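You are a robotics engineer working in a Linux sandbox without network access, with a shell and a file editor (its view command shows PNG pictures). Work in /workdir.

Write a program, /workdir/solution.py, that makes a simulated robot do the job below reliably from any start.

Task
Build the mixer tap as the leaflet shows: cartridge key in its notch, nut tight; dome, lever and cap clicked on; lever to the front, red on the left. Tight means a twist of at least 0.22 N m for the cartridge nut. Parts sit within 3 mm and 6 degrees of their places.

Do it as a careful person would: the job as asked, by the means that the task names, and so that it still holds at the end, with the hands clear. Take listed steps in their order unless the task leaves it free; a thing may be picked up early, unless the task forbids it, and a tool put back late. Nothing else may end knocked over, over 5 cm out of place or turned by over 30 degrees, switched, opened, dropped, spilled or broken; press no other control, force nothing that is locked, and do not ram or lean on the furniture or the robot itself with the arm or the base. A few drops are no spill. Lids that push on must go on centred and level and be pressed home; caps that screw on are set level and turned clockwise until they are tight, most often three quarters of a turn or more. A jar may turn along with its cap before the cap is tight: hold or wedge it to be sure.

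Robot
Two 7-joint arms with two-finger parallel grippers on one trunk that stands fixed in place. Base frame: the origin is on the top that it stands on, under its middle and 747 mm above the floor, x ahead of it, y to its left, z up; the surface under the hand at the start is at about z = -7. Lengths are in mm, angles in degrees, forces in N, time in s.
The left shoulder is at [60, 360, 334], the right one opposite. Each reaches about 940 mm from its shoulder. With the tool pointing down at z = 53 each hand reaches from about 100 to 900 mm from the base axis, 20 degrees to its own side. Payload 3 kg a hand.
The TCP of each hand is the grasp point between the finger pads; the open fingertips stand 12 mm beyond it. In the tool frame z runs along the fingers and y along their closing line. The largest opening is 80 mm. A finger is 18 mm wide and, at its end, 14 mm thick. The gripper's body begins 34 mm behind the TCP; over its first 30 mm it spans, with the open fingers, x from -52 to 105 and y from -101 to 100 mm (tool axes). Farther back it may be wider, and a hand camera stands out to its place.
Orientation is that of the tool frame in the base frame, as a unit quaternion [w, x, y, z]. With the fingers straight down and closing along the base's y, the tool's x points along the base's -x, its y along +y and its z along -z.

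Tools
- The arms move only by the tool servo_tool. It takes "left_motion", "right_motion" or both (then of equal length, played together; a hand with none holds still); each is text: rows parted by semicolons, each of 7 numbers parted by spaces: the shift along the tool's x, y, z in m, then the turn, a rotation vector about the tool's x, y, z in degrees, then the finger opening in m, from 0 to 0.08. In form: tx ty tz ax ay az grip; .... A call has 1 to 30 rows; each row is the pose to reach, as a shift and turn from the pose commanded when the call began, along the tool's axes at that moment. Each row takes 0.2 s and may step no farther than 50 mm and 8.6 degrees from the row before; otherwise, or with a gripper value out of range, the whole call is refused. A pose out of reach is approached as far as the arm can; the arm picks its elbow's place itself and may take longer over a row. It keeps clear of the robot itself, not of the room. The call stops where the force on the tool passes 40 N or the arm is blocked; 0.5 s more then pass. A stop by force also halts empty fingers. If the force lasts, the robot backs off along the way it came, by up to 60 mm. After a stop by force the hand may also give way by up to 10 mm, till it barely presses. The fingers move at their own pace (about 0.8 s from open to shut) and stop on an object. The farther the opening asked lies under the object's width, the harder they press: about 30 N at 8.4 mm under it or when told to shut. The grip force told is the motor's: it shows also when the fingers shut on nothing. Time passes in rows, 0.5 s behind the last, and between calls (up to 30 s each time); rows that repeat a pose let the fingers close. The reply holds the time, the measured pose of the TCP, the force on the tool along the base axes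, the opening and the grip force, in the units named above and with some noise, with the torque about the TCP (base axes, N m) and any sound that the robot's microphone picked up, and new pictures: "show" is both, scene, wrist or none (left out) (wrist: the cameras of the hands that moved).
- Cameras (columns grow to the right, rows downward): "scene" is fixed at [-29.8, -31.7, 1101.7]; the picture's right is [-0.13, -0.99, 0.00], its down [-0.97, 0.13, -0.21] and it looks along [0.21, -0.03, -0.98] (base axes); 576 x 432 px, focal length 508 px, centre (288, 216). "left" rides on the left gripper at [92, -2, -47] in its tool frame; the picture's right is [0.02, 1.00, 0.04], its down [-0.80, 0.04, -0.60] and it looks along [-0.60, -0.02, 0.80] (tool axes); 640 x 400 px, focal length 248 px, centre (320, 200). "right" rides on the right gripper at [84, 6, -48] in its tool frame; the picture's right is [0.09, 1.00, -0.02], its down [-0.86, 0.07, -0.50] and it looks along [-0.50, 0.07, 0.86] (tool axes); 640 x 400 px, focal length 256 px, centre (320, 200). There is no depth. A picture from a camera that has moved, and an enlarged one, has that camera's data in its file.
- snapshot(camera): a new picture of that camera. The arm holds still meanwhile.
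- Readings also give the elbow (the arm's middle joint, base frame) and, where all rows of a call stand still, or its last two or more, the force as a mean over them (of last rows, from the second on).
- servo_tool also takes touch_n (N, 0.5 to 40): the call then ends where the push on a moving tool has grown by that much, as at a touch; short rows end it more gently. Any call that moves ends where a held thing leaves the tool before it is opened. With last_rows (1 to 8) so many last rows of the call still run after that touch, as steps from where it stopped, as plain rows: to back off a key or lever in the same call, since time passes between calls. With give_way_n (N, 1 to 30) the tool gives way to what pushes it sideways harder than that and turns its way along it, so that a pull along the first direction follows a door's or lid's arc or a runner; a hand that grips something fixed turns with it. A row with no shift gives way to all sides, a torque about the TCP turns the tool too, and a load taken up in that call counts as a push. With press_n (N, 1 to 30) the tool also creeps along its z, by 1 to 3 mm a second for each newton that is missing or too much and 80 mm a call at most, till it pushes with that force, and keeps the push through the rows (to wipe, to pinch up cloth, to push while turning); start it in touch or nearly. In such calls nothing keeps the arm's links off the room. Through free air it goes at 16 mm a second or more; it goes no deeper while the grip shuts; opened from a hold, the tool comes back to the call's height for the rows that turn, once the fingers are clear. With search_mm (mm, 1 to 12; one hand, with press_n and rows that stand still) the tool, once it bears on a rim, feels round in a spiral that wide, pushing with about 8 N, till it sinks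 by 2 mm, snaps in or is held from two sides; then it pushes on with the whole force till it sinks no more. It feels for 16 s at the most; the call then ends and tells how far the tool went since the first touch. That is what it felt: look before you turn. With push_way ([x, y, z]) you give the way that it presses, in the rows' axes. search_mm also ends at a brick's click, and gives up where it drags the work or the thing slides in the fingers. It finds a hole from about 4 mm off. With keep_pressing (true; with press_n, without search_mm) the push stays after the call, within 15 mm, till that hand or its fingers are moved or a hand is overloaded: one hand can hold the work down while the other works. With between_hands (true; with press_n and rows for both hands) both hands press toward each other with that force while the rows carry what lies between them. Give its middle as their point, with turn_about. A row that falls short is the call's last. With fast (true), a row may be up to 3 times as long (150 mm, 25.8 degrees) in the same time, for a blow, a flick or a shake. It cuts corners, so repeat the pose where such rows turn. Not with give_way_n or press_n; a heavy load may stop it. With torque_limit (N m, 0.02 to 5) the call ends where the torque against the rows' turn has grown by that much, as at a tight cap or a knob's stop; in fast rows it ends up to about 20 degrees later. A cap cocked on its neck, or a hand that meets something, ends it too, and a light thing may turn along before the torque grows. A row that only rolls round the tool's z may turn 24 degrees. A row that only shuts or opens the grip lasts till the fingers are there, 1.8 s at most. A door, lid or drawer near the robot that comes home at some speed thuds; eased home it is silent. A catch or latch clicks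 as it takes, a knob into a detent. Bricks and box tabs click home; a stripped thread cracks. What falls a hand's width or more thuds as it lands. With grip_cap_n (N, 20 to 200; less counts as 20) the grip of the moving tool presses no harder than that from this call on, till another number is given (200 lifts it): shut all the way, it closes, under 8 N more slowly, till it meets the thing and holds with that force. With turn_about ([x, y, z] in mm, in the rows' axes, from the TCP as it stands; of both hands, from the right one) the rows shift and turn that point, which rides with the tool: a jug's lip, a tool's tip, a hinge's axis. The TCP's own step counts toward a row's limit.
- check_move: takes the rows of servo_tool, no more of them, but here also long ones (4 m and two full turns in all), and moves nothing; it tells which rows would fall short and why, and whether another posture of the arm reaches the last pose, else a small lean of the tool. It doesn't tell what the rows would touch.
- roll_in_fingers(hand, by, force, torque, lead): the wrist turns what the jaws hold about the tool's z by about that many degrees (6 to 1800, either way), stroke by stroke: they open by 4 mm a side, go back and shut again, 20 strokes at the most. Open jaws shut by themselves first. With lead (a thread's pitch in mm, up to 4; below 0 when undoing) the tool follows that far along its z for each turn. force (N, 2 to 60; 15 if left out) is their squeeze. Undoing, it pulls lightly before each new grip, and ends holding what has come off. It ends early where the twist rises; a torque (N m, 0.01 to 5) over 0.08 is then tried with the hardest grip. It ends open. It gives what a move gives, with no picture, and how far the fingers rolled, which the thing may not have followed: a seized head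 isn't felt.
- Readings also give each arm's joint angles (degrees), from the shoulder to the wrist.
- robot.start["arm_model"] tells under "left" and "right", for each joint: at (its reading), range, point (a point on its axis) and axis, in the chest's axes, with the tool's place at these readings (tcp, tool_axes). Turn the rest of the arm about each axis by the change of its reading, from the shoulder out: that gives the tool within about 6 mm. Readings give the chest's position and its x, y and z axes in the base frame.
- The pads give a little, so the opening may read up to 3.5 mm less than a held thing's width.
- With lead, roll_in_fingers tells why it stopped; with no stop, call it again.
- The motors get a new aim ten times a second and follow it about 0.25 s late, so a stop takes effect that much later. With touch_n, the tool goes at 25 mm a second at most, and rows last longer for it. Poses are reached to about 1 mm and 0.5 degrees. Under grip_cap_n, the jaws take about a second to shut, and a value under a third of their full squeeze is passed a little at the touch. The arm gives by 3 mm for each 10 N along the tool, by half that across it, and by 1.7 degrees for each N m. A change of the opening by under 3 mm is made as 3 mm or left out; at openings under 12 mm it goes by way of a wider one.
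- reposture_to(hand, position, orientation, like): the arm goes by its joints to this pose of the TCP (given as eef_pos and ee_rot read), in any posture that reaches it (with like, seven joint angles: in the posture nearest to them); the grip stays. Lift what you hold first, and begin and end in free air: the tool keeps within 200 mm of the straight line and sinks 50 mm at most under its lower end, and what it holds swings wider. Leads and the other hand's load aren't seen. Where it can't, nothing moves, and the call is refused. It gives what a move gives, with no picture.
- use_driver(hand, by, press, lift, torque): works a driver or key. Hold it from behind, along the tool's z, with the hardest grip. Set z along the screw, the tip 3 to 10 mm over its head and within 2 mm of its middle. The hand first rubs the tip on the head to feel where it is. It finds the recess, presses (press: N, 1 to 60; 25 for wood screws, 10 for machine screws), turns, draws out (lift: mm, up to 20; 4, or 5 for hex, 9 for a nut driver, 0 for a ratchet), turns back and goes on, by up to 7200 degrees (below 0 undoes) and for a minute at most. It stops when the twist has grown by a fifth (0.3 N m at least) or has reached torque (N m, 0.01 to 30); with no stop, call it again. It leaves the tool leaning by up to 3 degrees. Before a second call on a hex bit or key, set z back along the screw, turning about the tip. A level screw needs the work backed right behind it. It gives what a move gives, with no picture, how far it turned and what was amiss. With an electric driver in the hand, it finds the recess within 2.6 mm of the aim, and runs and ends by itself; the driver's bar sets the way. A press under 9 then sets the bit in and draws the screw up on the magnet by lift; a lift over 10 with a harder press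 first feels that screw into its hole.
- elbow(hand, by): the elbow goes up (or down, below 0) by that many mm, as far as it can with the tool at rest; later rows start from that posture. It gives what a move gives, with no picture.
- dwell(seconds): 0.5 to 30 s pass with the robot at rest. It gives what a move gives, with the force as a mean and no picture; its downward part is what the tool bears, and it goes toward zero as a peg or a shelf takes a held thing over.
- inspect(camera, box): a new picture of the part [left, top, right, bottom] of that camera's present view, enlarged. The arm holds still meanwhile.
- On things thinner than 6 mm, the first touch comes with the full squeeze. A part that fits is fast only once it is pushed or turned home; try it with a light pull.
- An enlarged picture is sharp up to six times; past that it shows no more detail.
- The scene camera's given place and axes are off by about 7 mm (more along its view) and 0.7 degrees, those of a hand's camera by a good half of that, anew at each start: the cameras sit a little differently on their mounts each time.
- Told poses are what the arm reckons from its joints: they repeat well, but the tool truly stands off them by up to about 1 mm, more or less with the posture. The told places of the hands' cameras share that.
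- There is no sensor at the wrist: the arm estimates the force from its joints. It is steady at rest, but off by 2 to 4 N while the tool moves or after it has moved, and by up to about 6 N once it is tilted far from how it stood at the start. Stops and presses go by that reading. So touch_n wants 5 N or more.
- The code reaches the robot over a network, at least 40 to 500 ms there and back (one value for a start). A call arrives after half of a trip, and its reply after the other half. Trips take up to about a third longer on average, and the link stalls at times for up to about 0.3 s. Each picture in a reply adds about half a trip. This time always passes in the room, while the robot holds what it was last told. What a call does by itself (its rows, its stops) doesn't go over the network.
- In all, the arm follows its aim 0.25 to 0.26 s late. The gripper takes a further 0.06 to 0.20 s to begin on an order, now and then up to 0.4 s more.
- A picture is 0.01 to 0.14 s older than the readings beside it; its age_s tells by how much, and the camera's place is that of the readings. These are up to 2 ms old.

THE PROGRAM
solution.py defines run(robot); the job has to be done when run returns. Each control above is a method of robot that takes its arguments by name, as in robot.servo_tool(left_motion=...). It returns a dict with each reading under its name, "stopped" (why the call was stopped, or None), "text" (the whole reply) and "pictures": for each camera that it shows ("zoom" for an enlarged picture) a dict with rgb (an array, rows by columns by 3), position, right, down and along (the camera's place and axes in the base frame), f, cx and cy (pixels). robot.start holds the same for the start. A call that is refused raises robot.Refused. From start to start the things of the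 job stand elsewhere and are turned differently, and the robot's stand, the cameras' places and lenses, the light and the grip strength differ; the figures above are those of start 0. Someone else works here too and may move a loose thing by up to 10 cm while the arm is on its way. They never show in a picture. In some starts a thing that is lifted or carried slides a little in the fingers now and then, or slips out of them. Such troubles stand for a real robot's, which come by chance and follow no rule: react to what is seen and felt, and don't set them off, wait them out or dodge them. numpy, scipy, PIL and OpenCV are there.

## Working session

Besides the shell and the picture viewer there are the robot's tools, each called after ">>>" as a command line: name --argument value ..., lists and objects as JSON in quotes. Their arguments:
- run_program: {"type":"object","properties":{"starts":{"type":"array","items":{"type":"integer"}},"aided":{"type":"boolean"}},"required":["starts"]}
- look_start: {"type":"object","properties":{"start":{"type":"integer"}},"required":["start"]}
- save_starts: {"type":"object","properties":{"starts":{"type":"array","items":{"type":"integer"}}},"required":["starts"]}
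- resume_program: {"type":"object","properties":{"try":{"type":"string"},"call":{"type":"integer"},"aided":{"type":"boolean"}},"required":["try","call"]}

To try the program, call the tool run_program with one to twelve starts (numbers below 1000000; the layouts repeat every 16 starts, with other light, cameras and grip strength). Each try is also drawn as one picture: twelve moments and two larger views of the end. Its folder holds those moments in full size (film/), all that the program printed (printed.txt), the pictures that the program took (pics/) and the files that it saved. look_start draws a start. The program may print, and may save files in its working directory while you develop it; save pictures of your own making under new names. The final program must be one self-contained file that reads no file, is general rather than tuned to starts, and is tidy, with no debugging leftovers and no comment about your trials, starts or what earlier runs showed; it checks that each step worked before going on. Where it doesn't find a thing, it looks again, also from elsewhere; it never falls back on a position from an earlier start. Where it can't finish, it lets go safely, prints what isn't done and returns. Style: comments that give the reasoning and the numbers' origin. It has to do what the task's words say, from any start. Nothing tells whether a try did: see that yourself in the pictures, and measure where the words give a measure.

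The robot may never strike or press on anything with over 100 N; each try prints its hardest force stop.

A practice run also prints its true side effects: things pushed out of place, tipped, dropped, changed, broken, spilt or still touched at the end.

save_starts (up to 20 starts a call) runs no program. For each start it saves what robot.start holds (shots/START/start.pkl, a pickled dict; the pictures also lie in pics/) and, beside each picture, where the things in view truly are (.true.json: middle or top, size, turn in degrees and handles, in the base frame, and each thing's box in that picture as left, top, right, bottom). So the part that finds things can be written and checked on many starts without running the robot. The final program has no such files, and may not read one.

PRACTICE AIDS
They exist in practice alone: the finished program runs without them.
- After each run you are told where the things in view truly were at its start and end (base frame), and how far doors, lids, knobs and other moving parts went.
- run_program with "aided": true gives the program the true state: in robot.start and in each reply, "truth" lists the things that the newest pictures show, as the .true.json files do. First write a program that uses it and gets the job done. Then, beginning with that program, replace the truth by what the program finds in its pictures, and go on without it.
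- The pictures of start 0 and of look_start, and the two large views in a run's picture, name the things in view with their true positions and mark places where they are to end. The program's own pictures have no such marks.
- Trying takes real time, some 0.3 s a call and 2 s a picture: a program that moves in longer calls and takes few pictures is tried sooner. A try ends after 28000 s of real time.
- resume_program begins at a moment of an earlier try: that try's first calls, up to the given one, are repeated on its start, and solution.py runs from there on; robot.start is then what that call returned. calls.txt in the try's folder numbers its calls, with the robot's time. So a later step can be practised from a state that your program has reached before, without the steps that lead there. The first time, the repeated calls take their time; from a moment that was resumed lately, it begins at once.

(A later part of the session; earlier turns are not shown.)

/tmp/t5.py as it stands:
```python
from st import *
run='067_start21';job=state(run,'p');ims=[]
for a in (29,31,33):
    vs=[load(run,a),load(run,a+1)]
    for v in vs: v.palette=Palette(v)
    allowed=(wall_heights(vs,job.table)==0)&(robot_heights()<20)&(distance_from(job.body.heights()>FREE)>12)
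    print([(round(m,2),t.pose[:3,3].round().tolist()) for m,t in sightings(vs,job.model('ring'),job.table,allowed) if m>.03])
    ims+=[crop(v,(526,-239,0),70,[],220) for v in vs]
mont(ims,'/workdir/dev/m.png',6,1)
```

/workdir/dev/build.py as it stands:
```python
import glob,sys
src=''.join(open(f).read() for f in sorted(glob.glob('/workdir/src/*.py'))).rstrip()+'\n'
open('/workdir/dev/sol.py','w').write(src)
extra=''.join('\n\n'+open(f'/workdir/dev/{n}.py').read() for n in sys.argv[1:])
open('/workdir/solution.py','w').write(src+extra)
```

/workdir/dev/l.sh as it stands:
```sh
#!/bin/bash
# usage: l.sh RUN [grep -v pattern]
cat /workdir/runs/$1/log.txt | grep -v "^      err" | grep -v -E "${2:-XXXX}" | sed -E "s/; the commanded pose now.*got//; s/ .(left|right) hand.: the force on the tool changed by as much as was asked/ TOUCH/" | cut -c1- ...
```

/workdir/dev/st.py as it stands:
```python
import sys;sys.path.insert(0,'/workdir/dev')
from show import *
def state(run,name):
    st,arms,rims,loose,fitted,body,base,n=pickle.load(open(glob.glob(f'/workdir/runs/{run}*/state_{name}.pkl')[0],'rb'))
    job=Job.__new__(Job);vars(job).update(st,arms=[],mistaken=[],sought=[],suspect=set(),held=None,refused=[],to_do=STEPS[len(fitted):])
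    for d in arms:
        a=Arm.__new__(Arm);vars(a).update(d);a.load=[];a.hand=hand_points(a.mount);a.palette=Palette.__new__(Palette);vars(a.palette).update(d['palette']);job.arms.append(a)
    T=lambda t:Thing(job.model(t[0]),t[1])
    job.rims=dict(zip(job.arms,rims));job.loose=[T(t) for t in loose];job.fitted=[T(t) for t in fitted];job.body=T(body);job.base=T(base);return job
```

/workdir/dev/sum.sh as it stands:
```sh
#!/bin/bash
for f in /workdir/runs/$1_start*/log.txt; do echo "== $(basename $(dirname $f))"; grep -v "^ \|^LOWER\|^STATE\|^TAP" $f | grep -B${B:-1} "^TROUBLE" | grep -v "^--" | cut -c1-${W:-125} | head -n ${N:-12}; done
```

View /workdir/dev/m.png

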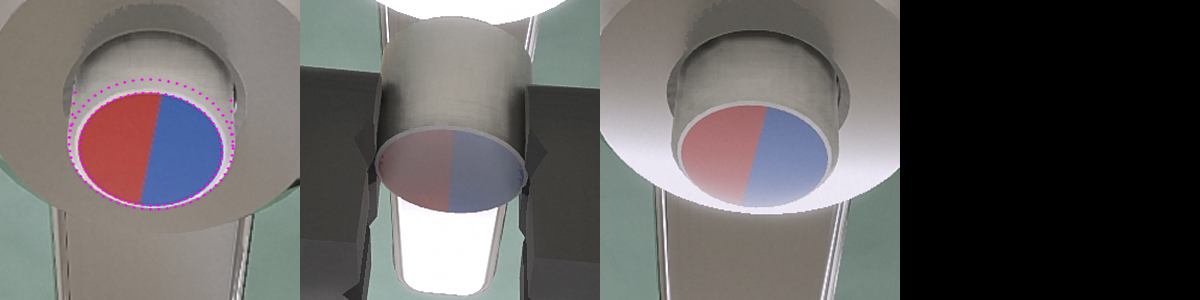

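```bash
cd /workdir && sed -i "s/state(run,'p')/state('059_start181',0)/" /tmp/t5.py; dev/py /tmp/t5.py
```

```text
[(0.06, [238.0, 193.0, 15.0]), (0.08, [329.0, 248.0, -1.0]), (0.82, [250.0, 264.0, 23.0]), (0.05, [328.0, 161.0, 15.0]), (0.06, [262.0, -375.0, 22.0]), (0.04, [220.0, -190.0, 11.0])]
[(0.07, [243.0, 196.0, 2.0]), (0.06, [333.0, 174.0, 30.0]), (0.67, [249.0, 262.0, 21.0]), (0.07, [244.0, 187.0, 11.0]), (0.05, [339.0, 186.0, 26.0]), (0.62, [252.0, 259.0, 20.0])]
[(0.07, [246.0, 188.0, 11.0]), (0.06, [332.0, 176.0, 3.0]), (0.69, [250.0, 262.0, 21.0]), (0.04, [334.0, 179.0, 32.0]), (0.07, [248.0, 191.0, 9.0]), (0.61, [253.0, 258.0, 21.0])]
```

View /workdir/dev/m.png

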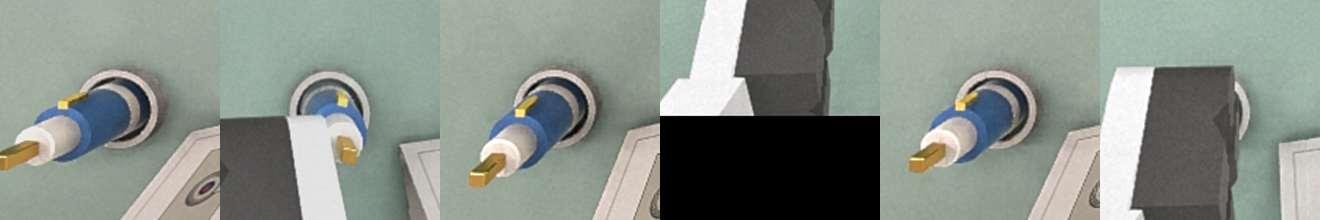

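```bash
cd /workdir && python3 dev/build.py rec guard; cp -r src bak/src_068; awk 'length>100{print FILENAME":"FNR": "$0}' src/*.py; du -sh runs; df -h . | tail -1
```

```text
13G	runs
/dev/vda        252G   15G   67G  18% /
```

>>> run_program --starts '[202,203,204,205,206,207,208,209,210,211,212,213]'

```text
start 202: the program ran to its end; ended at 1300 s after 811 calls; force stops 0; side effects: none; picture: runs/068_start202/film.png
truly, at the start (base frame, mm): glide ring middle [331.0, 437.0, 18.0], turned 73.0 degrees; swivel spout middle [77.0, 145.0, 19.0], turned 45.0 degrees; glide ring middle [308.0, 371.0, 18.0], turned -115.0 degrees; mixer cartridge middle [197.0, 166.0, 28.0], turned -101.0 degrees; heat stop ring middle [285.0, 307.0, 19.0], turned -110.0 degrees; cartridge nut middle [50.0, -201.0, 5.0], turned 20.0 degrees; dome cover middle [283.0, -70.0, 10.0], turned -133.0 degrees; mixer lever middle [209.0, 38.0, 13.0], turned -5.0 degrees; red and blue index cap middle [111.0, -52.0, 3.0], turned -18.0 degrees; leaflet middle [552.0, 122.0, 129.0], turned -112.0 degrees; tap parts board middle [348.0, 357.0, 13.0], turned -110.0 degrees
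truly, at the end (base frame, mm): glide ring middle [295.0, 102.0, 79.0], turned 12.0 degrees; swivel spout middle [243.0, 116.0, 70.0], turned -105.0 degrees; glide ring middle [296.0, 102.0, 37.0], turned -130.0 degrees; mixer cartridge middle [297.0, 102.0, 94.0], turned -109.0 degrees; heat stop ring middle [296.0, 102.0, 105.0], turned -124.0 degrees; cartridge nut middle [295.0, 102.0, 92.0], turned 129.0 degrees; dome cover middle [295.0, 102.0, 97.0], turned -110.0 degrees; mixer lever middle [264.0, 111.0, 129.0], turned -104.0 degrees; red and blue index cap middle [296.0, 102.0, 141.0], turned -105.0 degrees; envelopes carton middle [364.0, -961.0, 52.0], turned -100.0 degrees
The tap is built.

start 203: the program ran to its end; ended at 957 s after 633 calls; force stops 0; side effects: none; picture: runs/068_start203/film.png
truly, at the start (base frame, mm): glide ring middle [284.0, 422.0, 15.0], turned -95.0 degrees; swivel spout middle [382.0, 299.0, 25.0], turned 163.0 degrees; glide ring middle [274.0, 352.0, 15.0], turned 83.0 degrees; mixer cartridge middle [264.0, -110.0, 25.0], turned 28.0 degrees; heat stop ring middle [266.0, 283.0, 16.0], turned -97.0 degrees; cartridge nut middle [20.0, -99.0, 3.0], turned 50.0 degrees; dome cover middle [428.0, 69.0, 7.0], turned -72.0 degrees; mixer lever middle [196.0, -216.0, 10.0], turned -43.0 degrees; red and blue index cap middle [212.0, 150.0, 0.0], turned -177.0 degrees; leaflet middle [583.0, 60.0, 126.0], turned -101.0 degrees; tap parts board middle [319.0, 346.0, 10.0], turned -97.0 degrees
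truly, at the end (base frame, mm): glide ring middle [306.0, 63.0, 75.0], turned -166.0 degrees; swivel spout middle [255.0, 73.0, 66.0], turned -101.0 degrees; glide ring middle [307.0, 62.0, 34.0], turned 72.0 degrees; mixer cartridge middle [308.0, 62.0, 90.0], turned -103.0 degrees; heat stop ring middle [307.0, 63.0, 100.0], turned -108.0 degrees; cartridge nut middle [307.0, 62.0, 87.0], turned 127.0 degrees; dome cover middle [307.0, 62.0, 93.0], turned -66.0 degrees; mixer lever middle [275.0, 69.0, 124.0], turned -102.0 degrees; red and blue index cap middle [307.0, 62.0, 136.0], turned -102.0 degrees
The tap is built.

start 204: the program ran to its end; ended at 999 s after 575 calls; force stops 0; side effects: none; picture: runs/068_start204/film.png
truly, at the start (base frame, mm): glide ring middle [115.0, 211.0, 16.0], turned -103.0 degrees; swivel spout middle [418.0, 136.0, 17.0], turned 33.0 degrees; glide ring middle [109.0, 140.0, 16.0], turned -85.0 degrees; mixer cartridge middle [286.0, -213.0, 25.0], turned -70.0 degrees; heat stop ring middle [99.0, 72.0, 17.0], turned -95.0 degrees; cartridge nut middle [442.0, -260.0, 4.0], turned -63.0 degrees; dome cover middle [132.0, -229.0, 8.0], turned -61.0 degrees; mixer lever middle [190.0, -55.0, 11.0], turned 84.0 degrees; red and blue index cap middle [263.0, -173.0, 1.0], turned 65.0 degrees; leaflet middle [610.0, 64.0, 128.0], turned -86.0 degrees; pipe clips carton middle [683.0, -500.0, 28.0], turned -29.0 degrees; tap grease carton middle [592.0, 554.0, 15.0], turned -72.0 degrees
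truly, at the end (base frame, mm): glide ring middle [322.0, 22.0, 73.0], turned -127.0 degrees; swivel spout middle [272.0, 17.0, 64.0], turned -84.0 degrees; glide ring middle [322.0, 21.0, 33.0], turned -110.0 degrees; mixer cartridge middle [324.0, 21.0, 87.0], turned -85.0 degrees; heat stop ring middle [322.0, 21.0, 97.0], turned -118.0 degrees; cartridge nut middle [322.0, 22.0, 84.0], turned 2.0 degrees; dome cover middle [322.0, 22.0, 89.0], turned -75.0 degrees; mixer lever middle [291.0, 18.0, 120.0], turned -85.0 degrees; red and blue index cap middle [322.0, 21.0, 130.0], turned -85.0 degrees
The tap is built.

start 205: the program ran to its end; ended at 953 s after 838 calls; force stops 0; side effects: none; picture: runs/068_start205/film.png
truly, at the start (base frame, mm): glide ring middle [247.0, 386.0, 14.0], turned 84.0 degrees; swivel spout middle [339.0, 334.0, 31.0], turned 178.0 degrees; glide ring middle [258.0, 313.0, 14.0], turned 103.0 degrees; mixer cartridge middle [352.0, -22.0, 24.0], turned 125.0 degrees; heat stop ring middle [268.0, 242.0, 15.0], turned -178.0 degrees; cartridge nut middle [243.0, 80.0, 2.0], turned -33.0 degrees; dome cover middle [269.0, -45.0, 7.0], turned 103.0 degrees; mixer lever middle [341.0, -252.0, 9.0], turned -129.0 degrees; red and blue index cap middle [180.0, -130.0, -1.0], turned -117.0 degrees; leaflet middle [533.0, 120.0, 126.0], turned -100.0 degrees; tap parts board middle [302.0, 320.0, 9.0], turned -82.0 degrees
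truly, at the end (base frame, mm): glide ring middle [323.0, 95.0, 73.0], turned 64.0 degrees; swivel spout middle [271.0, 97.0, 64.0], turned -92.0 degrees; glide ring middle [323.0, 95.0, 32.0], turned 91.0 degrees; mixer cartridge middle [325.0, 95.0, 87.0], turned -95.0 degrees; heat stop ring middle [324.0, 95.0, 97.0], turned 166.0 degrees; cartridge nut middle [323.0, 95.0, 85.0], turned -17.0 degrees; dome cover middle [323.0, 95.0, 90.0], turned 105.0 degrees; mixer lever middle [292.0, 96.0, 121.0], turned -92.0 degrees; red and blue index cap middle [323.0, 95.0, 132.0], turned -92.0 degrees
The tap is built.

start 206: the program ran to its end; ended at 1676 s after 872 calls; force stops 0; side effects: none; picture: runs/068_start206/film.png
truly, at the start (base frame, mm): glide ring middle [247.0, 326.0, 18.0], turned 119.0 degrees; swivel spout middle [405.0, 203.0, 22.0], turned 19.0 degrees; glide ring middle [253.0, 259.0, 19.0], turned -88.0 degrees; mixer cartridge middle [157.0, -159.0, 30.0], turned -28.0 degrees; heat stop ring middle [255.0, 196.0, 20.0], turned 0.0 degrees; cartridge nut middle [244.0, 40.0, 7.0], turned 9.0 degrees; dome cover middle [366.0, -323.0, 11.0], turned 79.0 degrees; mixer lever middle [441.0, -130.0, 14.0], turned 152.0 degrees; red and blue index cap middle [281.0, -281.0, 4.0], turned -91.0 degrees; leaflet middle [615.0, 7.0, 130.0], turned -77.0 degrees; tap grease carton middle [628.0, 506.0, 17.0], turned -79.0 degrees; pipe clips carton middle [703.0, -409.0, 34.0], turned -21.0 degrees
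truly, at the end (base frame, mm): glide ring middle [365.0, 7.0, 80.0], turned 123.0 degrees; swivel spout middle [312.0, 2.0, 70.0], turned -85.0 degrees; glide ring middle [365.0, 7.0, 38.0], turned -113.0 degrees; mixer cartridge middle [367.0, 7.0, 95.0], turned -85.0 degrees; heat stop ring middle [365.0, 7.0, 105.0], turned -23.0 degrees; dome cover middle [365.0, 7.0, 98.0], turned 121.0 degrees; mixer lever middle [333.0, 4.0, 129.0], turned -84.0 degrees; red and blue index cap middle [365.0, 7.0, 141.0], turned -84.0 degrees
The tap is built.

start 207: the program ran to its end; ended at 1094 s after 739 calls; force stops 1, the hardest at 40 N; side effects: none; picture: runs/068_start207/film.png
truly, at the start (base frame, mm): glide ring middle [226.0, 396.0, 19.0], turned -83.0 degrees; swivel spout middle [12.0, 168.0, 20.0], turned -95.0 degrees; glide ring middle [240.0, 322.0, 19.0], turned 93.0 degrees; mixer cartridge middle [243.0, -86.0, 29.0], turned -166.0 degrees; heat stop ring middle [253.0, 255.0, 20.0], turned -155.0 degrees; cartridge nut middle [49.0, -140.0, 6.0], turned 115.0 degrees; dome cover middle [106.0, 11.0, 11.0], turned 63.0 degrees; mixer lever middle [335.0, 146.0, 13.0], turned 154.0 degrees; red and blue index cap middle [177.0, -198.0, 3.0], turned -65.0 degrees; leaflet middle [536.0, 149.0, 129.0], turned -75.0 degrees; tap parts board middle [283.0, 333.0, 14.0], turned -79.0 degrees
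truly, at the end (base frame, mm): glide ring middle [246.0, 78.0, 78.0], turned -102.0 degrees; swivel spout middle [194.0, 67.0, 69.0], turned -79.0 degrees; glide ring middle [246.0, 78.0, 37.0], turned 88.0 degrees; mixer cartridge middle [247.0, 79.0, 93.0], turned -79.0 degrees; heat stop ring middle [246.0, 79.0, 103.0], turned -164.0 degrees; dome cover middle [246.0, 78.0, 96.0], turned 47.0 degrees; mixer lever middle [214.0, 71.0, 127.0], turned -77.0 degrees; red and blue index cap middle [246.0, 78.0, 138.0], turned -79.0 degrees
The tap is built.

start 208: the program ran to its end; ended at 1415 s after 913 calls; force stops 0; side effects: none; picture: runs/068_start208/film.png
truly, at the start (base frame, mm): glide ring middle [143.0, 162.0, 14.0], turned 75.0 degrees; swivel spout middle [254.0, -89.0, 15.0], turned 94.0 degrees; glide ring middle [133.0, 87.0, 14.0], turned 57.0 degrees; mixer cartridge middle [397.0, -410.0, 23.0], turned 81.0 degrees; heat stop ring middle [122.0, 15.0, 15.0], turned 27.0 degrees; cartridge nut middle [88.0, -243.0, 1.0], turned 18.0 degrees; dome cover middle [400.0, -118.0, 6.0], turned -6.0 degrees; mixer lever middle [229.0, -579.0, 9.0], turned -14.0 degrees; red and blue index cap middle [223.0, -201.0, -1.0], turned 89.0 degrees; leaflet middle [543.0, -262.0, 125.0], turned -90.0 degrees; tap grease carton middle [610.0, 271.0, 12.0], turned -104.0 degrees; pipe clips carton middle [583.0, -650.0, 26.0], turned -92.0 degrees
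truly, at the end (base frame, mm): glide ring middle [283.0, -183.0, 70.0], turned 58.0 degrees; swivel spout middle [233.0, -183.0, 62.0], turned -90.0 degrees; glide ring middle [283.0, -182.0, 31.0], turned 11.0 degrees; heat stop ring middle [283.0, -182.0, 94.0], turned 32.0 degrees; cartridge nut middle [283.0, -182.0, 82.0], turned -134.0 degrees; dome cover middle [283.0, -182.0, 87.0], turned -25.0 degrees; mixer lever middle [252.0, -183.0, 117.0], turned -90.0 degrees; red and blue index cap middle [283.0, -182.0, 128.0], turned -90.0 degrees
The tap is built.

start 209: the program ran to its end; ended at 1135 s after 607 calls; force stops 0; side effects: none; picture: runs/068_start209/film.png
truly, at the start (base frame, mm): glide ring middle [209.0, 197.0, 17.0], turned 118.0 degrees; swivel spout middle [233.0, -141.0, 19.0], turned 42.0 degrees; glide ring middle [257.0, 147.0, 17.0], turned 146.0 degrees; mixer cartridge middle [477.0, -407.0, 27.0], turned -20.0 degrees; heat stop ring middle [308.0, 96.0, 18.0], turned 13.0 degrees; cartridge nut middle [381.0, -442.0, 5.0], turned -75.0 degrees; dome cover middle [440.0, -151.0, 10.0], turned -160.0 degrees; mixer lever middle [475.0, -337.0, 13.0], turned -122.0 degrees; red and blue index cap middle [291.0, -222.0, 3.0], turned 74.0 degrees; leaflet middle [642.0, -59.0, 129.0], turned -77.0 degrees
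truly, at the end (base frame, mm): glide ring middle [350.0, -121.0, 76.0], turned 95.0 degrees; swivel spout middle [301.0, -132.0, 66.0], turned -77.0 degrees; glide ring middle [351.0, -121.0, 35.0], turned 116.0 degrees; mixer cartridge middle [352.0, -120.0, 90.0], turned -77.0 degrees; heat stop ring middle [350.0, -121.0, 100.0], turned -3.0 degrees; cartridge nut middle [350.0, -121.0, 87.0], turned 73.0 degrees; dome cover middle [350.0, -121.0, 92.0], turned -146.0 degrees; mixer lever middle [320.0, -127.0, 123.0], turned -77.0 degrees; red and blue index cap middle [351.0, -120.0, 134.0], turned -76.0 degrees
The tap is built.

start 210: the program ran to its end; ended at 1015 s after 630 calls; force stops 0; side effects: none; picture: runs/068_start210/film.png
truly, at the start (base frame, mm): glide ring middle [144.0, 197.0, 12.0], turned 117.0 degrees; swivel spout middle [380.0, 102.0, 14.0], turned 28.0 degrees; glide ring middle [168.0, 128.0, 12.0], turned 119.0 degrees; heat stop ring middle [190.0, 58.0, 13.0], turned 44.0 degrees; cartridge nut middle [269.0, -197.0, 0.0], turned -160.0 degrees; dome cover middle [443.0, -161.0, 5.0], turned 159.0 degrees; mixer lever middle [387.0, -352.0, 8.0], turned 52.0 degrees; red and blue index cap middle [278.0, -61.0, -2.0], turned 20.0 degrees; tap grease carton middle [661.0, 508.0, 11.0], turned -129.0 degrees; leaflet middle [624.0, 17.0, 124.0], turned -83.0 degrees
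truly, at the end (base frame, mm): glide ring middle [335.0, -50.0, 71.0], turned 71.0 degrees; swivel spout middle [283.0, -52.0, 62.0], turned -88.0 degrees; glide ring middle [335.0, -50.0, 30.0], turned 93.0 degrees; mixer cartridge middle [336.0, -49.0, 85.0], turned -87.0 degrees; heat stop ring middle [335.0, -49.0, 95.0], turned 17.0 degrees; cartridge nut middle [335.0, -50.0, 82.0], turned -107.0 degrees; dome cover middle [335.0, -50.0, 87.0], turned -177.0 degrees; mixer lever middle [303.0, -51.0, 118.0], turned -87.0 degrees; red and blue index cap middle [335.0, -49.0, 129.0], turned -87.0 degrees
The tap is built.

start 211: the program ran to its end; ended at 924 s after 570 calls; force stops 0; side effects: none; picture: runs/068_start211/film.png
truly, at the start (base frame, mm): glide ring middle [110.0, 145.0, 18.0], turned -100.0 degrees; swivel spout middle [100.0, -92.0, 21.0], turned 95.0 degrees; glide ring middle [120.0, 79.0, 18.0], turned 116.0 degrees; mixer cartridge middle [460.0, -168.0, 30.0], turned -54.0 degrees; heat stop ring middle [129.0, 15.0, 19.0], turned -119.0 degrees; cartridge nut middle [443.0, -284.0, 7.0], turned 60.0 degrees; dome cover middle [108.0, -209.0, 12.0], turned -155.0 degrees; mixer lever middle [299.0, -371.0, 15.0], turned -78.0 degrees; red and blue index cap middle [386.0, -356.0, 5.0], turned -128.0 degrees; leaflet middle [608.0, -85.0, 131.0], turned -81.0 degrees; pipe clips carton middle [677.0, -570.0, 35.0], turned -108.0 degrees
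truly, at the end (base frame, mm): glide ring middle [336.0, -150.0, 80.0], turned -151.0 degrees; swivel spout middle [283.0, -158.0, 71.0], turned -82.0 degrees; glide ring middle [336.0, -150.0, 39.0], turned 64.0 degrees; mixer cartridge middle [338.0, -149.0, 95.0], turned -81.0 degrees; heat stop ring middle [336.0, -150.0, 106.0], turned -115.0 degrees; cartridge nut middle [336.0, -150.0, 93.0], turned -144.0 degrees; dome cover middle [336.0, -150.0, 98.0], turned -137.0 degrees; mixer lever middle [304.0, -154.0, 130.0], turned -82.0 degrees; red and blue index cap middle [336.0, -150.0, 141.0], turned -82.0 degrees
The tap is built.

start 212: the program ran to its end; ended at 1063 s after 712 calls; force stops 0; side effects: none; picture: runs/068_start212/film.png
truly, at the start (base frame, mm): glide ring middle [254.0, 324.0, 19.0], turned 95.0 degrees; swivel spout middle [189.0, 147.0, 22.0], turned 10.0 degrees; glide ring middle [264.0, 256.0, 19.0], turned 96.0 degrees; mixer cartridge middle [208.0, -196.0, 30.0], turned 70.0 degrees; heat stop ring middle [275.0, 192.0, 20.0], turned 99.0 degrees; cartridge nut middle [273.0, -11.0, 8.0], turned -143.0 degrees; dome cover middle [382.0, -224.0, 13.0], turned -60.0 degrees; mixer lever middle [323.0, -89.0, 16.0], turned -7.0 degrees; red and blue index cap middle [250.0, 54.0, 6.0], turned -109.0 degrees; leaflet middle [636.0, 32.0, 132.0], turned -68.0 degrees; tap grease carton middle [571.0, 615.0, 20.0], turned -129.0 degrees; tap parts board middle [312.0, 265.0, 15.0], turned -81.0 degrees
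truly, at the end (base frame, mm): glide ring middle [361.0, 56.0, 78.0], turned 104.0 degrees; swivel spout middle [311.0, 48.0, 69.0], turned -81.0 degrees; glide ring middle [361.0, 57.0, 38.0], turned 76.0 degrees; mixer cartridge middle [363.0, 56.0, 92.0], turned -81.0 degrees; heat stop ring middle [362.0, 56.0, 102.0], turned 79.0 degrees; dome cover middle [361.0, 56.0, 95.0], turned -27.0 degrees; mixer lever middle [331.0, 51.0, 125.0], turned -81.0 degrees; red and blue index cap middle [361.0, 56.0, 136.0], turned -81.0 degrees
The tap is built.

start 213: the program ran to its end; ended at 2169 s after 1536 calls; force stops 0; side effects: tap index on the floor; picture: runs/068_start213/film.png
truly, at the start (base frame, mm): glide ring middle [249.0, 262.0, 13.0], turned 73.0 degrees; swivel spout middle [369.0, 202.0, 21.0], turned 127.0 degrees; glide ring middle [242.0, 192.0, 13.0], turned 82.0 degrees; mixer cartridge middle [524.0, -239.0, 25.0], turned 79.0 degrees; heat stop ring middle [237.0, 117.0, 14.0], turned 86.0 degrees; cartridge nut middle [216.0, -193.0, 2.0], turned 78.0 degrees; dome cover middle [257.0, -375.0, 7.0], turned 96.0 degrees; mixer lever middle [441.0, -6.0, 10.0], turned -81.0 degrees; red and blue index cap middle [482.0, -129.0, -1.0], turned 64.0 degrees; leaflet middle [617.0, 25.0, 126.0], turned -83.0 degrees; tap grease carton middle [595.0, 450.0, 13.0], turned -90.0 degrees; pipe clips carton middle [731.0, -581.0, 28.0], turned -38.0 degrees
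truly, at the end (base frame, mm): glide ring middle [366.0, -103.0, 75.0], turned 33.0 degrees; swivel spout middle [314.0, -111.0, 65.0], turned -81.0 degrees; glide ring middle [366.0, -103.0, 33.0], turned 43.0 degrees; dome cover middle [366.0, -103.0, 92.0], turned 150.0 degrees; mixer lever middle [335.0, -108.0, 124.0], turned -81.0 degrees
Giving up: the red and blue cap is not where it was seen
Not done: red and blue cap
```

```bash
cd /workdir && N=14 dev/sum.sh 068
```

```text
== 068_start202
LOCATE cartridge v18 [195.8 166.4 30.7|y-11.7 l0.0] -> [195.8 166.4 30.7|y-11.7 l0.0] 0.01 LOST
TROUBLE the cartridge is not where it was seen
== 068_start203
== 068_start204
== 068_start205
== 068_start206
PLAN right 0 [425.9 -158.7 15.5|y35.3 l0.8] rel [0.0 0.0 -9.9|y-27.0 l0.0] 
TROUBLE the right hand was held up (stopped in row 6 (right hand): the held thing left the tool)
LOCATE lever v44 [85.5 219.9 53.3|y-165.0 l0.0] -> [85.5 219.9 53.3|y-165.0 l0.0] 0.26 LOST
TROUBLE the lever is not where it was seen
LYING lever [45] [383. 669.] 0:0.08 90:0.05 -90:0.04 180:0.04
TROUBLE no hand gets at the lever
PLAN right 64 [501.9 -424.7 14.1|y-80.2 l10.1] rel [61.7 -2.6 -0.7|y90.0 l90.0] ASIDE
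TROUBLE the right hand was held up (stopped in row 7 (right hand): the held thing left the tool)
== 068_start207
HOLD lever v41 [-3.9 -0.1 -7.5] [ 0.6 19.8 -0.6] 0.22 w 44.0
TROUBLE the lever does not sit well in the fingers
== 068_start208
PLAN left 12 [203.5 -93.2 22.9|y6.3 l13.3] rel [0.0 0.0 -8.7|y0.0 l0.0] 
TROUBLE the left hand was held up (stopped in row 9 (left hand): the held thing left the tool)
== 068_start209
HOLD ring v16 [-0.  -0.1  0.1] [-0.2  0.3  0. ] 0.77 w 47.2
TROUBLE the lower glide ring slipped
GAUGE cap v51 [0.4 0.1 1.5] l0.3 y5.6 0.81
TROUBLE the red and blue cap does not sit on the tap as it should
== 068_start210
== 068_start211
== 068_start212
PLAN right 15 [253.6 324.1 30.8|y99.2 l10.2] rel [0.0 0.0 8.3|y99.1 l10.0] 
TROUBLE the right hand was held up (out of reach)
== 068_start213
PLAN right 0 [249.3 262.3 24.5|y69.3 l0.1] rel [0.0 0.0 7.1|y69.3 l0.0] 
TROUBLE the right hand was held up (stopped in row 7 (right hand): the held thing left the tool)
PLAN right 0 [284.5 224.9 14.8|y69.3 l0.1] rel [0.0 0.0 7.1|y69.3 l0.0] 
TROUBLE the fingers met something on their way to the upper glide ring
PLAN right 0 [284.0 225.4 15.0|y39.3 l0.2] rel [0.0 0.0 7.1|y39.3 l0.0] 
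TROUBLE the fingers met something on their way to the upper glide ring
PLAN left 25 [257.3 -374.7 14.1|y-110.7 l20.0] rel [0.0 0.0 -5.6|y-133.6 l20.0] 
TROUBLE the fingers met something on their way to the dome
PLAN right 1 [411.2 -320.8 11.7|y-35.7 l0.4] rel [0.0 0.0 4.6|y99.6 l0.0] 
TROUBLE the right hand was held up (stopped in row 8 (right hand): the held thing left the tool)
LOCATE cap v63 [449.8 -320.1 1.3|y-45.2 l0.2] -> [449.8 -320.1 1.3|y-45.2 l0.2] 0.0 LOST
TROUBLE the red and blue cap is not where it was seen
LOCATE cap v66 [238.9 -114.2 -5.6|y74.6 l2.2] -> [238.9 -114.2 -5.6|y74.6 l2.2] 0 LOST
TROUBLE the red and blue cap is not where it was seen
```

```bash
cd /workdir; W=140 dev/l.sh 068_start213 "^ #|   view|FIND|err |LYING|TAP|STATE" | grep -A22 -m1 "LOCATE cap"; echo; grep -B12 -m1 "TROUBLE" runs/068_start207/log.txt | grep -v "err " | cut -c1-230 | tail -3; grep -n "PLAN\|passed\|40 N\|limit" runs/068_start207/log.txt | tail -5 | cut -c1-330
```

```text
LOCATE cap v19 [479.4 -124.5 13.1|y-115.7 l0.0] -> [481.1 -129.1 6.4|y-115.4 l0.1] 0.93 True
PLAN left 30 [481.1 -129.1 11.0|y24.3 l0.1] rel [0.0 0.0 4.6|y139.7 l0.0] 
HOLD cap v20 [-0.   0.3  0.4] [ 0.1 -0.4  0.2] 0.84 w 16.0
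SETDOWN cap [410.3 -320.1 6.2|y-135.1 l0.2]
LOCATE spout v21 [330.1 172.7 42.5|y38.0 l15.5] -> [329.6 172.2 42.1|y38.6 l17.3] 0.88 True
PLAN left 0 [327.0 170.9 32.9|y37.6 l17.3] rel [0.0 0.0 -9.7|y0.0 l0.0] 
HOLD spout v22 [-0.  -0.1  0.5] [ 0.  -0.4 -0.4] 0.91 w 50.8
LOWER spout True [ 0.2 -0.4 -4.4] H 25.8 
LOWER spout True [ 0.1 -0.4  0.2] H -18.7 
GAUGE spout v23 [-0.3 -0.2  1.3] l1.0 y-0.0 0.89
LOCATE ring v24 [249.3 262.4 16.8|y-0.0 l0.0] -> [249.3 262.3 17.5|y-0.0 l0.1] 0.91 True
PLAN right 0 [249.3 262.3 24.5|y69.3 l0.1] rel [0.0 0.0 7.1|y69.3 l0.0] 
TROUBLE the right hand was held up (stopped in row 7 (right hand): the held thing left the tool)
LOCATE ring v27 [284.7 224.9 8.5|y-0.0 l0.0] -> [284.5 224.9 7.7|y0.0 l0.1] 0.96 True
PLAN right 0 [284.5 224.9 14.8|y69.3 l0.1] rel [0.0 0.0 7.1|y69.3 l0.0] 
TROUBLE the fingers met something on their way to the upper glide ring
LOCATE ring v30 [283.8 225.8 8.5|y-0.0 l0.0] -> [284.0 225.4 7.9|y-0.0 l0.2] 0.95 True
PLAN right 0 [284.0 225.4 15.0|y39.3 l0.2] rel [0.0 0.0 7.1|y39.3 l0.0] 
TROUBLE the fingers met something on their way to the upper glide ring
LOCATE ring v33 [283.9 226.5 8.5|y0.0 l0.0] -> [284.3 226.6 7.8|y-0.0 l0.3] 0.97 True
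PLAN right 0 [284.2 226.6 14.9|y9.3 l0.3] rel [0.0 0.0 7.1|y9.3 l0.0] 
HOLD ring v34 [ 0.7 -0.1  0.2] [ 0.1  0.5 -0. ] 0.76 w 49.5
LOWER ring True [ 0.2  0.2 -4. ] H -1.9 

   view 41 check_hold
HOLD lever v41 [-3.9 -0.1 -7.5] [ 0.6 19.8 -0.6] 0.22 w 44.0
TROUBLE the lever does not sit well in the fingers
1224: #735 s l 8  [379.4,400.7,294.0] w79.8 F[2,2,-1] T[-0.17,0.07,-0.11] q[-8,-39,1,161,0,58,-1] stops so far: 1, the hardest at 40 N
1226: #736 s l 8  [379.5,546.9,334.4] w79.8 F[0,1,-1] T[-0.14,-0.09,-0.09] q[-22,-32,-8,149,-4,62,4] stops so far: 1, the hardest at 40 N
1228: #737 s l 7  [313.9,657.0,369.7] w79.8 F[1,0,-2] T[0.15,-0.02,-0.25] q[-32,-30,-15,142,-8,68,8] stops so far: 1, the hardest at 40 N
1230: #738 s l 7  [199.8,734.8,400.5] w79.8 F[1,1,1] T[0.03,0.13,-0.07] q[-42,-31,-23,137,-12,73,11] stops so far: 1, the hardest at 40 N
1232: #739 s l 1  [199.8,734.8,400.4] w79.8 F[1,2,0] T[-0.05,0.0,-0.15] q[-42,-31,-23,137,-12,73,12] stops so far: 1, the hardest at 40 N
```

```bash
cd /workdir && grep -v "err " runs/068_start207/log.txt | grep -m1 -B5 -A3 "stops so far" | cut -c1-290; echo; grep -v "err \|check_move" runs/068_start207/log.txt | grep -B9 -A0 "HOLD lever v41" | cut -c1-130;  echo; grep -v "err \|check_move\|FIND\|LYING\|  view" runs/068_start213/log.txt | awk '/PLAN right 1 \[411/{p=1} p' | head -40 | grep -v "^ #.* w[38][0-9]\.\| w29\| w79" | cut -c1-200
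```

```text
 #580 s r 1  [369.6,-120.3,94.5] w0.0 F[-1,-2,1] T[0.06,-0.09,0.2] q[40,5,-2,158,1,17,29] 
 #581 s r 7 {'touch_n': 10} [370.1,-119.9,59.3] w0.0 F[-1,-2,1] T[0.11,-0.08,0.26] q[39,12,-1,157,1,11,29] 
HOLD lever v42 [ 6.6 -0.5  7.5] [0.3 1.  0.6] 0.34 w 0.0
 #582 s r 1 {'touch_n': 10} [369.4,-120.1,54.7] w0.0 F[-1,-2,1] T[0.15,-0.14,0.23] q[39,13,-1,156,2,10,29] 
 #583 s r 19 {'touch_n': 8} [369.1,-120.0,36.7] w0.0 F[0,-2,2] T[0.16,-0.07,0.12] q[39,17,-1,156,2,7,28] stopped in row 10 (right hand): the force on the tool changed by as much as was asked; the commanded pose now lies on the row's line, as far along as the tool got
 #584 s r 3  [368.8,-120.0,36.8] w26.5 F[0,-2,1] T[0.16,0.02,0.08] q[40,17,-2,156,1,8,29] stops so far: 1, the hardest at 40 N | stopped in row 1 (right hand): the force on the tool passed its limit at 40 N (the readings are from after the stop); the commanded pose is now the measured one
 #585 s r 5  [368.9,-120.2,75.9] w53.5 F[0,-2,1] T[0.14,-0.01,-0.08] q[40,8,-2,157,0,14,30] stops so far: 1, the hardest at 40 N
 #586 s r 3  [369.0,-120.1,75.8] w53.5 F[0,-2,1] T[0.15,0.0,-0.09] q[40,8,-2,157,0,14,30] stops so far: 1, the hardest at 40 N
 #587 s r 6  [368.8,-120.0,120.9] w53.5 F[0,-2,0] T[0.02,0.0,-0.03] q[40,0,-2,158,-1,23,31] stops so far: 1, the hardest at 40 N

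 #558 s r 10 {'touch_n': 8} [321.1,117.4,14.7] w54.0 F[0,-1,1] T[0.08,-0.18,0.09] q[44,35,15,124,-22,24,-130] 
 #559 s r 3  [321.1,117.4,14.6] w44.5 F[-1,-1,1] T[0.06,-0.19,0.1] q[44,35,15,124,-22,24,-130] 
 #560 s r 6  [320.9,117.8,34.6] w44.0 F[0,-1,-2] T[-0.04,-0.21,-0.13] q[43,32,16,125,-20,26,-131] 
 #562 s r 11  [303.8,110.2,136.1] w44.0 F[-1,-2,-2] T[0.21,-0.07,0.04] q[45,16,17,131,-7,34,-87] 
 #563 s r 8  [283.3,100.0,157.0] w44.0 F[1,-2,0] T[0.18,0.03,-0.04] q[52,10,12,135,-3,35,-28] 
 #564 s r 8  [264.4,89.1,166.3] w44.0 F[1,-1,-1] T[0.11,0.13,0.09] q[57,6,9,139,-2,35,32] 
 #565 s r 8  [245.8,78.5,166.4] w44.0 F[-1,-2,0] T[0.1,-0.12,0.04] q[60,4,7,142,-1,34,93] 
 #566 s r 1  [246.1,78.6,160.4] w44.0 F[0,-2,1] T[0.08,-0.1,0.17] q[60,5,7,142,-1,33,93] 
   view 41 check_hold
HOLD lever v41 [-3.9 -0.1 -7.5] [ 0.6 19.8 -0.6] 0.22 w 44.0

PLAN right 1 [411.2 -320.8 11.7|y-35.7 l0.4] rel [0.0 0.0 4.6|y99.6 l0.0] 
 #823 s r 3  [411.9,-320.2,71.7] w25.8 F[0,1,0] T[-0.17,-0.04,0.12] q[4,6,2,163,-1,11,43] 
 #824 s r 10 {'touch_n': 8} [411.3,-320.6,25.9] w25.8 F[1,0,3] T[-0.1,0.16,0.14] q[6,16,0,161,-2,3,44] 
 #825 s r 5 {'touch_n': 8} [411.0,-321.0,11.5] w25.8 F[0,0,-1] T[-0.21,-0.02,0.14] q[4,20,1,160,-2,0,43] 
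 #826 s r 3  [411.1,-320.9,11.7] w16.3 F[0,0,0] T[-0.21,-0.02,0.14] q[4,20,1,160,-2,0,43] 
 #827 s r 5  [411.0,-321.1,31.9] w16.2 F[2,0,-1] T[-0.09,0.22,0.03] q[4,15,2,162,-2,4,43] 
 #829 s r 10  [413.8,-277.3,99.3] w16.2 F[2,-2,1] T[0.05,0.11,0.0] q[5,0,8,162,0,18,2] 
 #830 s r 8  [409.2,-223.9,99.8] w0.0 F[0,-1,-1] T[-0.02,0.05,-0.01] q[8,2,13,160,-2,18,-46] stopped in row 8 (right hand): the held thing left the tool; the commanded pose is now the measured one
TROUBLE the right hand was held up (stopped in row 8 (right hand): the held thing left the tool)
 #831 s r 3  [409.2,-223.8,99.7] w0.0 F[1,-1,0] T[0.0,0.1,0.0] q[8,2,13,160,-2,18,-46] 
 #832 s r 3  [409.2,-223.8,99.7] w26.0 F[1,-1,0] T[0.0,0.09,0.0] q[8,2,13,160,-2,18,-46] 
 #833 s r 4  [408.9,-224.0,125.2] w26.0 F[0,-2,-3] T[0.04,-0.04,-0.05] q[9,-4,13,161,2,23,-49] 
 #834 s r 3  [409.1,-224.0,125.3] w26.0 F[1,-2,-3] T[0.01,0.03,-0.06] q[9,-4,13,161,2,23,-49] 
 #835 s r 6  [409.0,-223.6,170.6] w26.0 F[0,1,-2] T[-0.3,0.04,-0.04] q[10,-12,12,160,5,32,-51] 
 #837 s r 6  [413.5,-242.3,241.8] w26.0 F[0,-1,-2] T[-0.02,0.05,-0.02] q[9,-23,10,157,5,47,-51] 
 #838 s r 6  [418.1,-272.0,328.6] w26.0 F[2,0,0] T[-0.1,0.21,-0.12] q[4,-32,9,150,6,62,-38] 
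 #839 s r 6  [419.5,-300.0,400.4] w26.0 F[-1,0,0] T[-0.29,-0.09,-0.03] q[-8,-37,15,142,9,74,1] 
 #840 s r 1  [419.5,-299.9,400.1] w26.0 F[-1,0,0] T[-0.29,-0.09,-0.04] q[-8,-37,15,142,9,74,1] 
 #842 s l 12  [323.0,635.3,397.1] w14.1 F[1,2,1] T[-0.23,0.03,0.24] q[-27,-29,-16,135,-6,79,16] 
 #843 s l 10  [403.4,447.0,391.5] w14.1 F[1,0,1] T[-0.03,0.05,0.16] q[-14,-26,-3,134,4,88,20] 
 #844 s l 7  [371.8,258.9,385.7] w14.1 F[2,0,2] T[-0.07,0.08,0.16] q[0,-26,9,135,14,96,22] 
 #845 s l 6  [273.3,142.7,381.5] w14.1 F[2,1,1] T[-0.12,-0.02,0.21] q[11,-28,18,137,23,102,24] 
 #846 s l 1  [273.8,142.9,380.1] w14.1 F[2,1,1] T[-0.14,-0.03,0.2] q[11,-28,18,137,23,102,24] 
 #848 s r 6  [363.2,-217.7,393.7] w13.9 F[1,-3,1] T[0.18,0.02,-0.18] q[-4,-33,21,137,14,90,10] 
 #849 s r 5  [271.9,-152.6,382.6] w13.9 F[2,-4,0] T[0.3,0.31,-0.18] q[2,-31,25,137,24,105,19] 
 #850 s r 1  [273.2,-152.2,380.5] w13.9 F[1,-5,0] T[0.39,0.2,-0.25] q[2,-31,25,137,24,104,19] 
 #862 s r 7  [356.1,-243.5,385.0] w13.9 F[1,-1,3] T[-0.14,0.28,-0.1] q[-7,-28,17,135,17,98,19] 
 #863 s r 7  [401.8,-422.6,390.4] w13.9 F[2,0,-1] T[-0.09,0.35,0.11] q[-20,-27,5,134,8,90,16] 
 #864 s r 7  [338.3,-612.2,396.6] w13.9 F[0,1,0] T[-0.24,-0.02,0.06] q[-33,-28,-8,135,-2,80,14] 
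 #865 s r 12  [199.5,-734.4,399.9] w13.9 F[2,1,-1] T[-0.29,0.29,0.02] q[-47,-30,-19,137,-10,72,10] 
 #866 s r 1  [200.7,-735.1,400.3] w13.9 F[1,0,-1] T[-0.26,0.15,0.04] q[-47,-30,-19,137,-10,72,10] 
LOCATE cap v60 [367.7 -267.2 -5.6|y-14.9 l1.6] -> [367.3 -268.9 -5.6|y-120.2 l1.2] 0 True
PLAN left 0 [367.0 -268.7 13.8|y-35.7 l1.2] rel [0.0 -0.0 -19.4|y-84.5 l0.0] ASIDE
 #877 s l 3  [367.3,-267.0,74.0] w26.2 F[2,1,2] T[-0.08,0.09,0.16] q[54,46,12,91,-14,44,37] 
```

```bash
cd /workdir && ls bak | tail -8 && grep -n "def " src/7_job.py && wc -l src/*.py
```

```text
src_041
src_043
src_056
src_059
src_061
src_065
src_068
src_a
26:    def by_limb(self):
79:    def passable(self):
86:    def __init__(self, robot):
94:    def build(self):
110:    def persist(self, action, *arguments, tries=14):
122:    def prepare(self):
135:    def find(self, step):
150:    def make_room(self):
152:        def cost(also):
165:    def fit(self, step):
186:    def pending(self):
190:    def seated(self, step):
199:    def over(self, step):
204:    def short(self, step, grip):
209:    def grips_for(self, step, thing, fingers, fine=False):
230:    def plans(self, step, thing, also=(), fine=False):
271:    def choose(self, step, things, reluctance=0):
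273:        def search(fine):
285:    def approach(self, step, things):
303:    def take(self, step, things):
320:    def close_in(self, plan, offset):
332:    def hold(self, plan):
337:    def grips(self, plan):
341:    def check_hold(self, plan):
358:    def resting_places(self, plan):
377:    def set_down(self):
402:    def let_go(self, things):
413:    def free_hands(self):
439:    def hand_over(self, step):
441:        def cost(pose):  # leaning inward by a right angle takes some 80 degrees off the twist
473:    def take_over(self, step, arm):
475:        def measure(pivots, margin):
483:        def room(points, grip):
516:    def over_seat(self, height):
521:    def put(self):
543:    def lower(self, height, force, bearing=True):
559:    def jiggle(self, size):
571:    def over_tap(self, z, opening, yaw=None):
587:    def gauge(self, step):
617:    def excess(self, step):
621:    def askew(self, step):
630:    def is_home(self, step, efforts):
640:    def press(self, step):
652:    def screw(self, step):
668:    def centre(self, step):
695:def run(robot):
    90 src/1_head.py
   144 src/2_shapes.py
   386 src/3_vision.py
   369 src/4_survey.py
   294 src/5_arm.py
   362 src/6_bench.py
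   705 src/7_job.py
  2350 total
```

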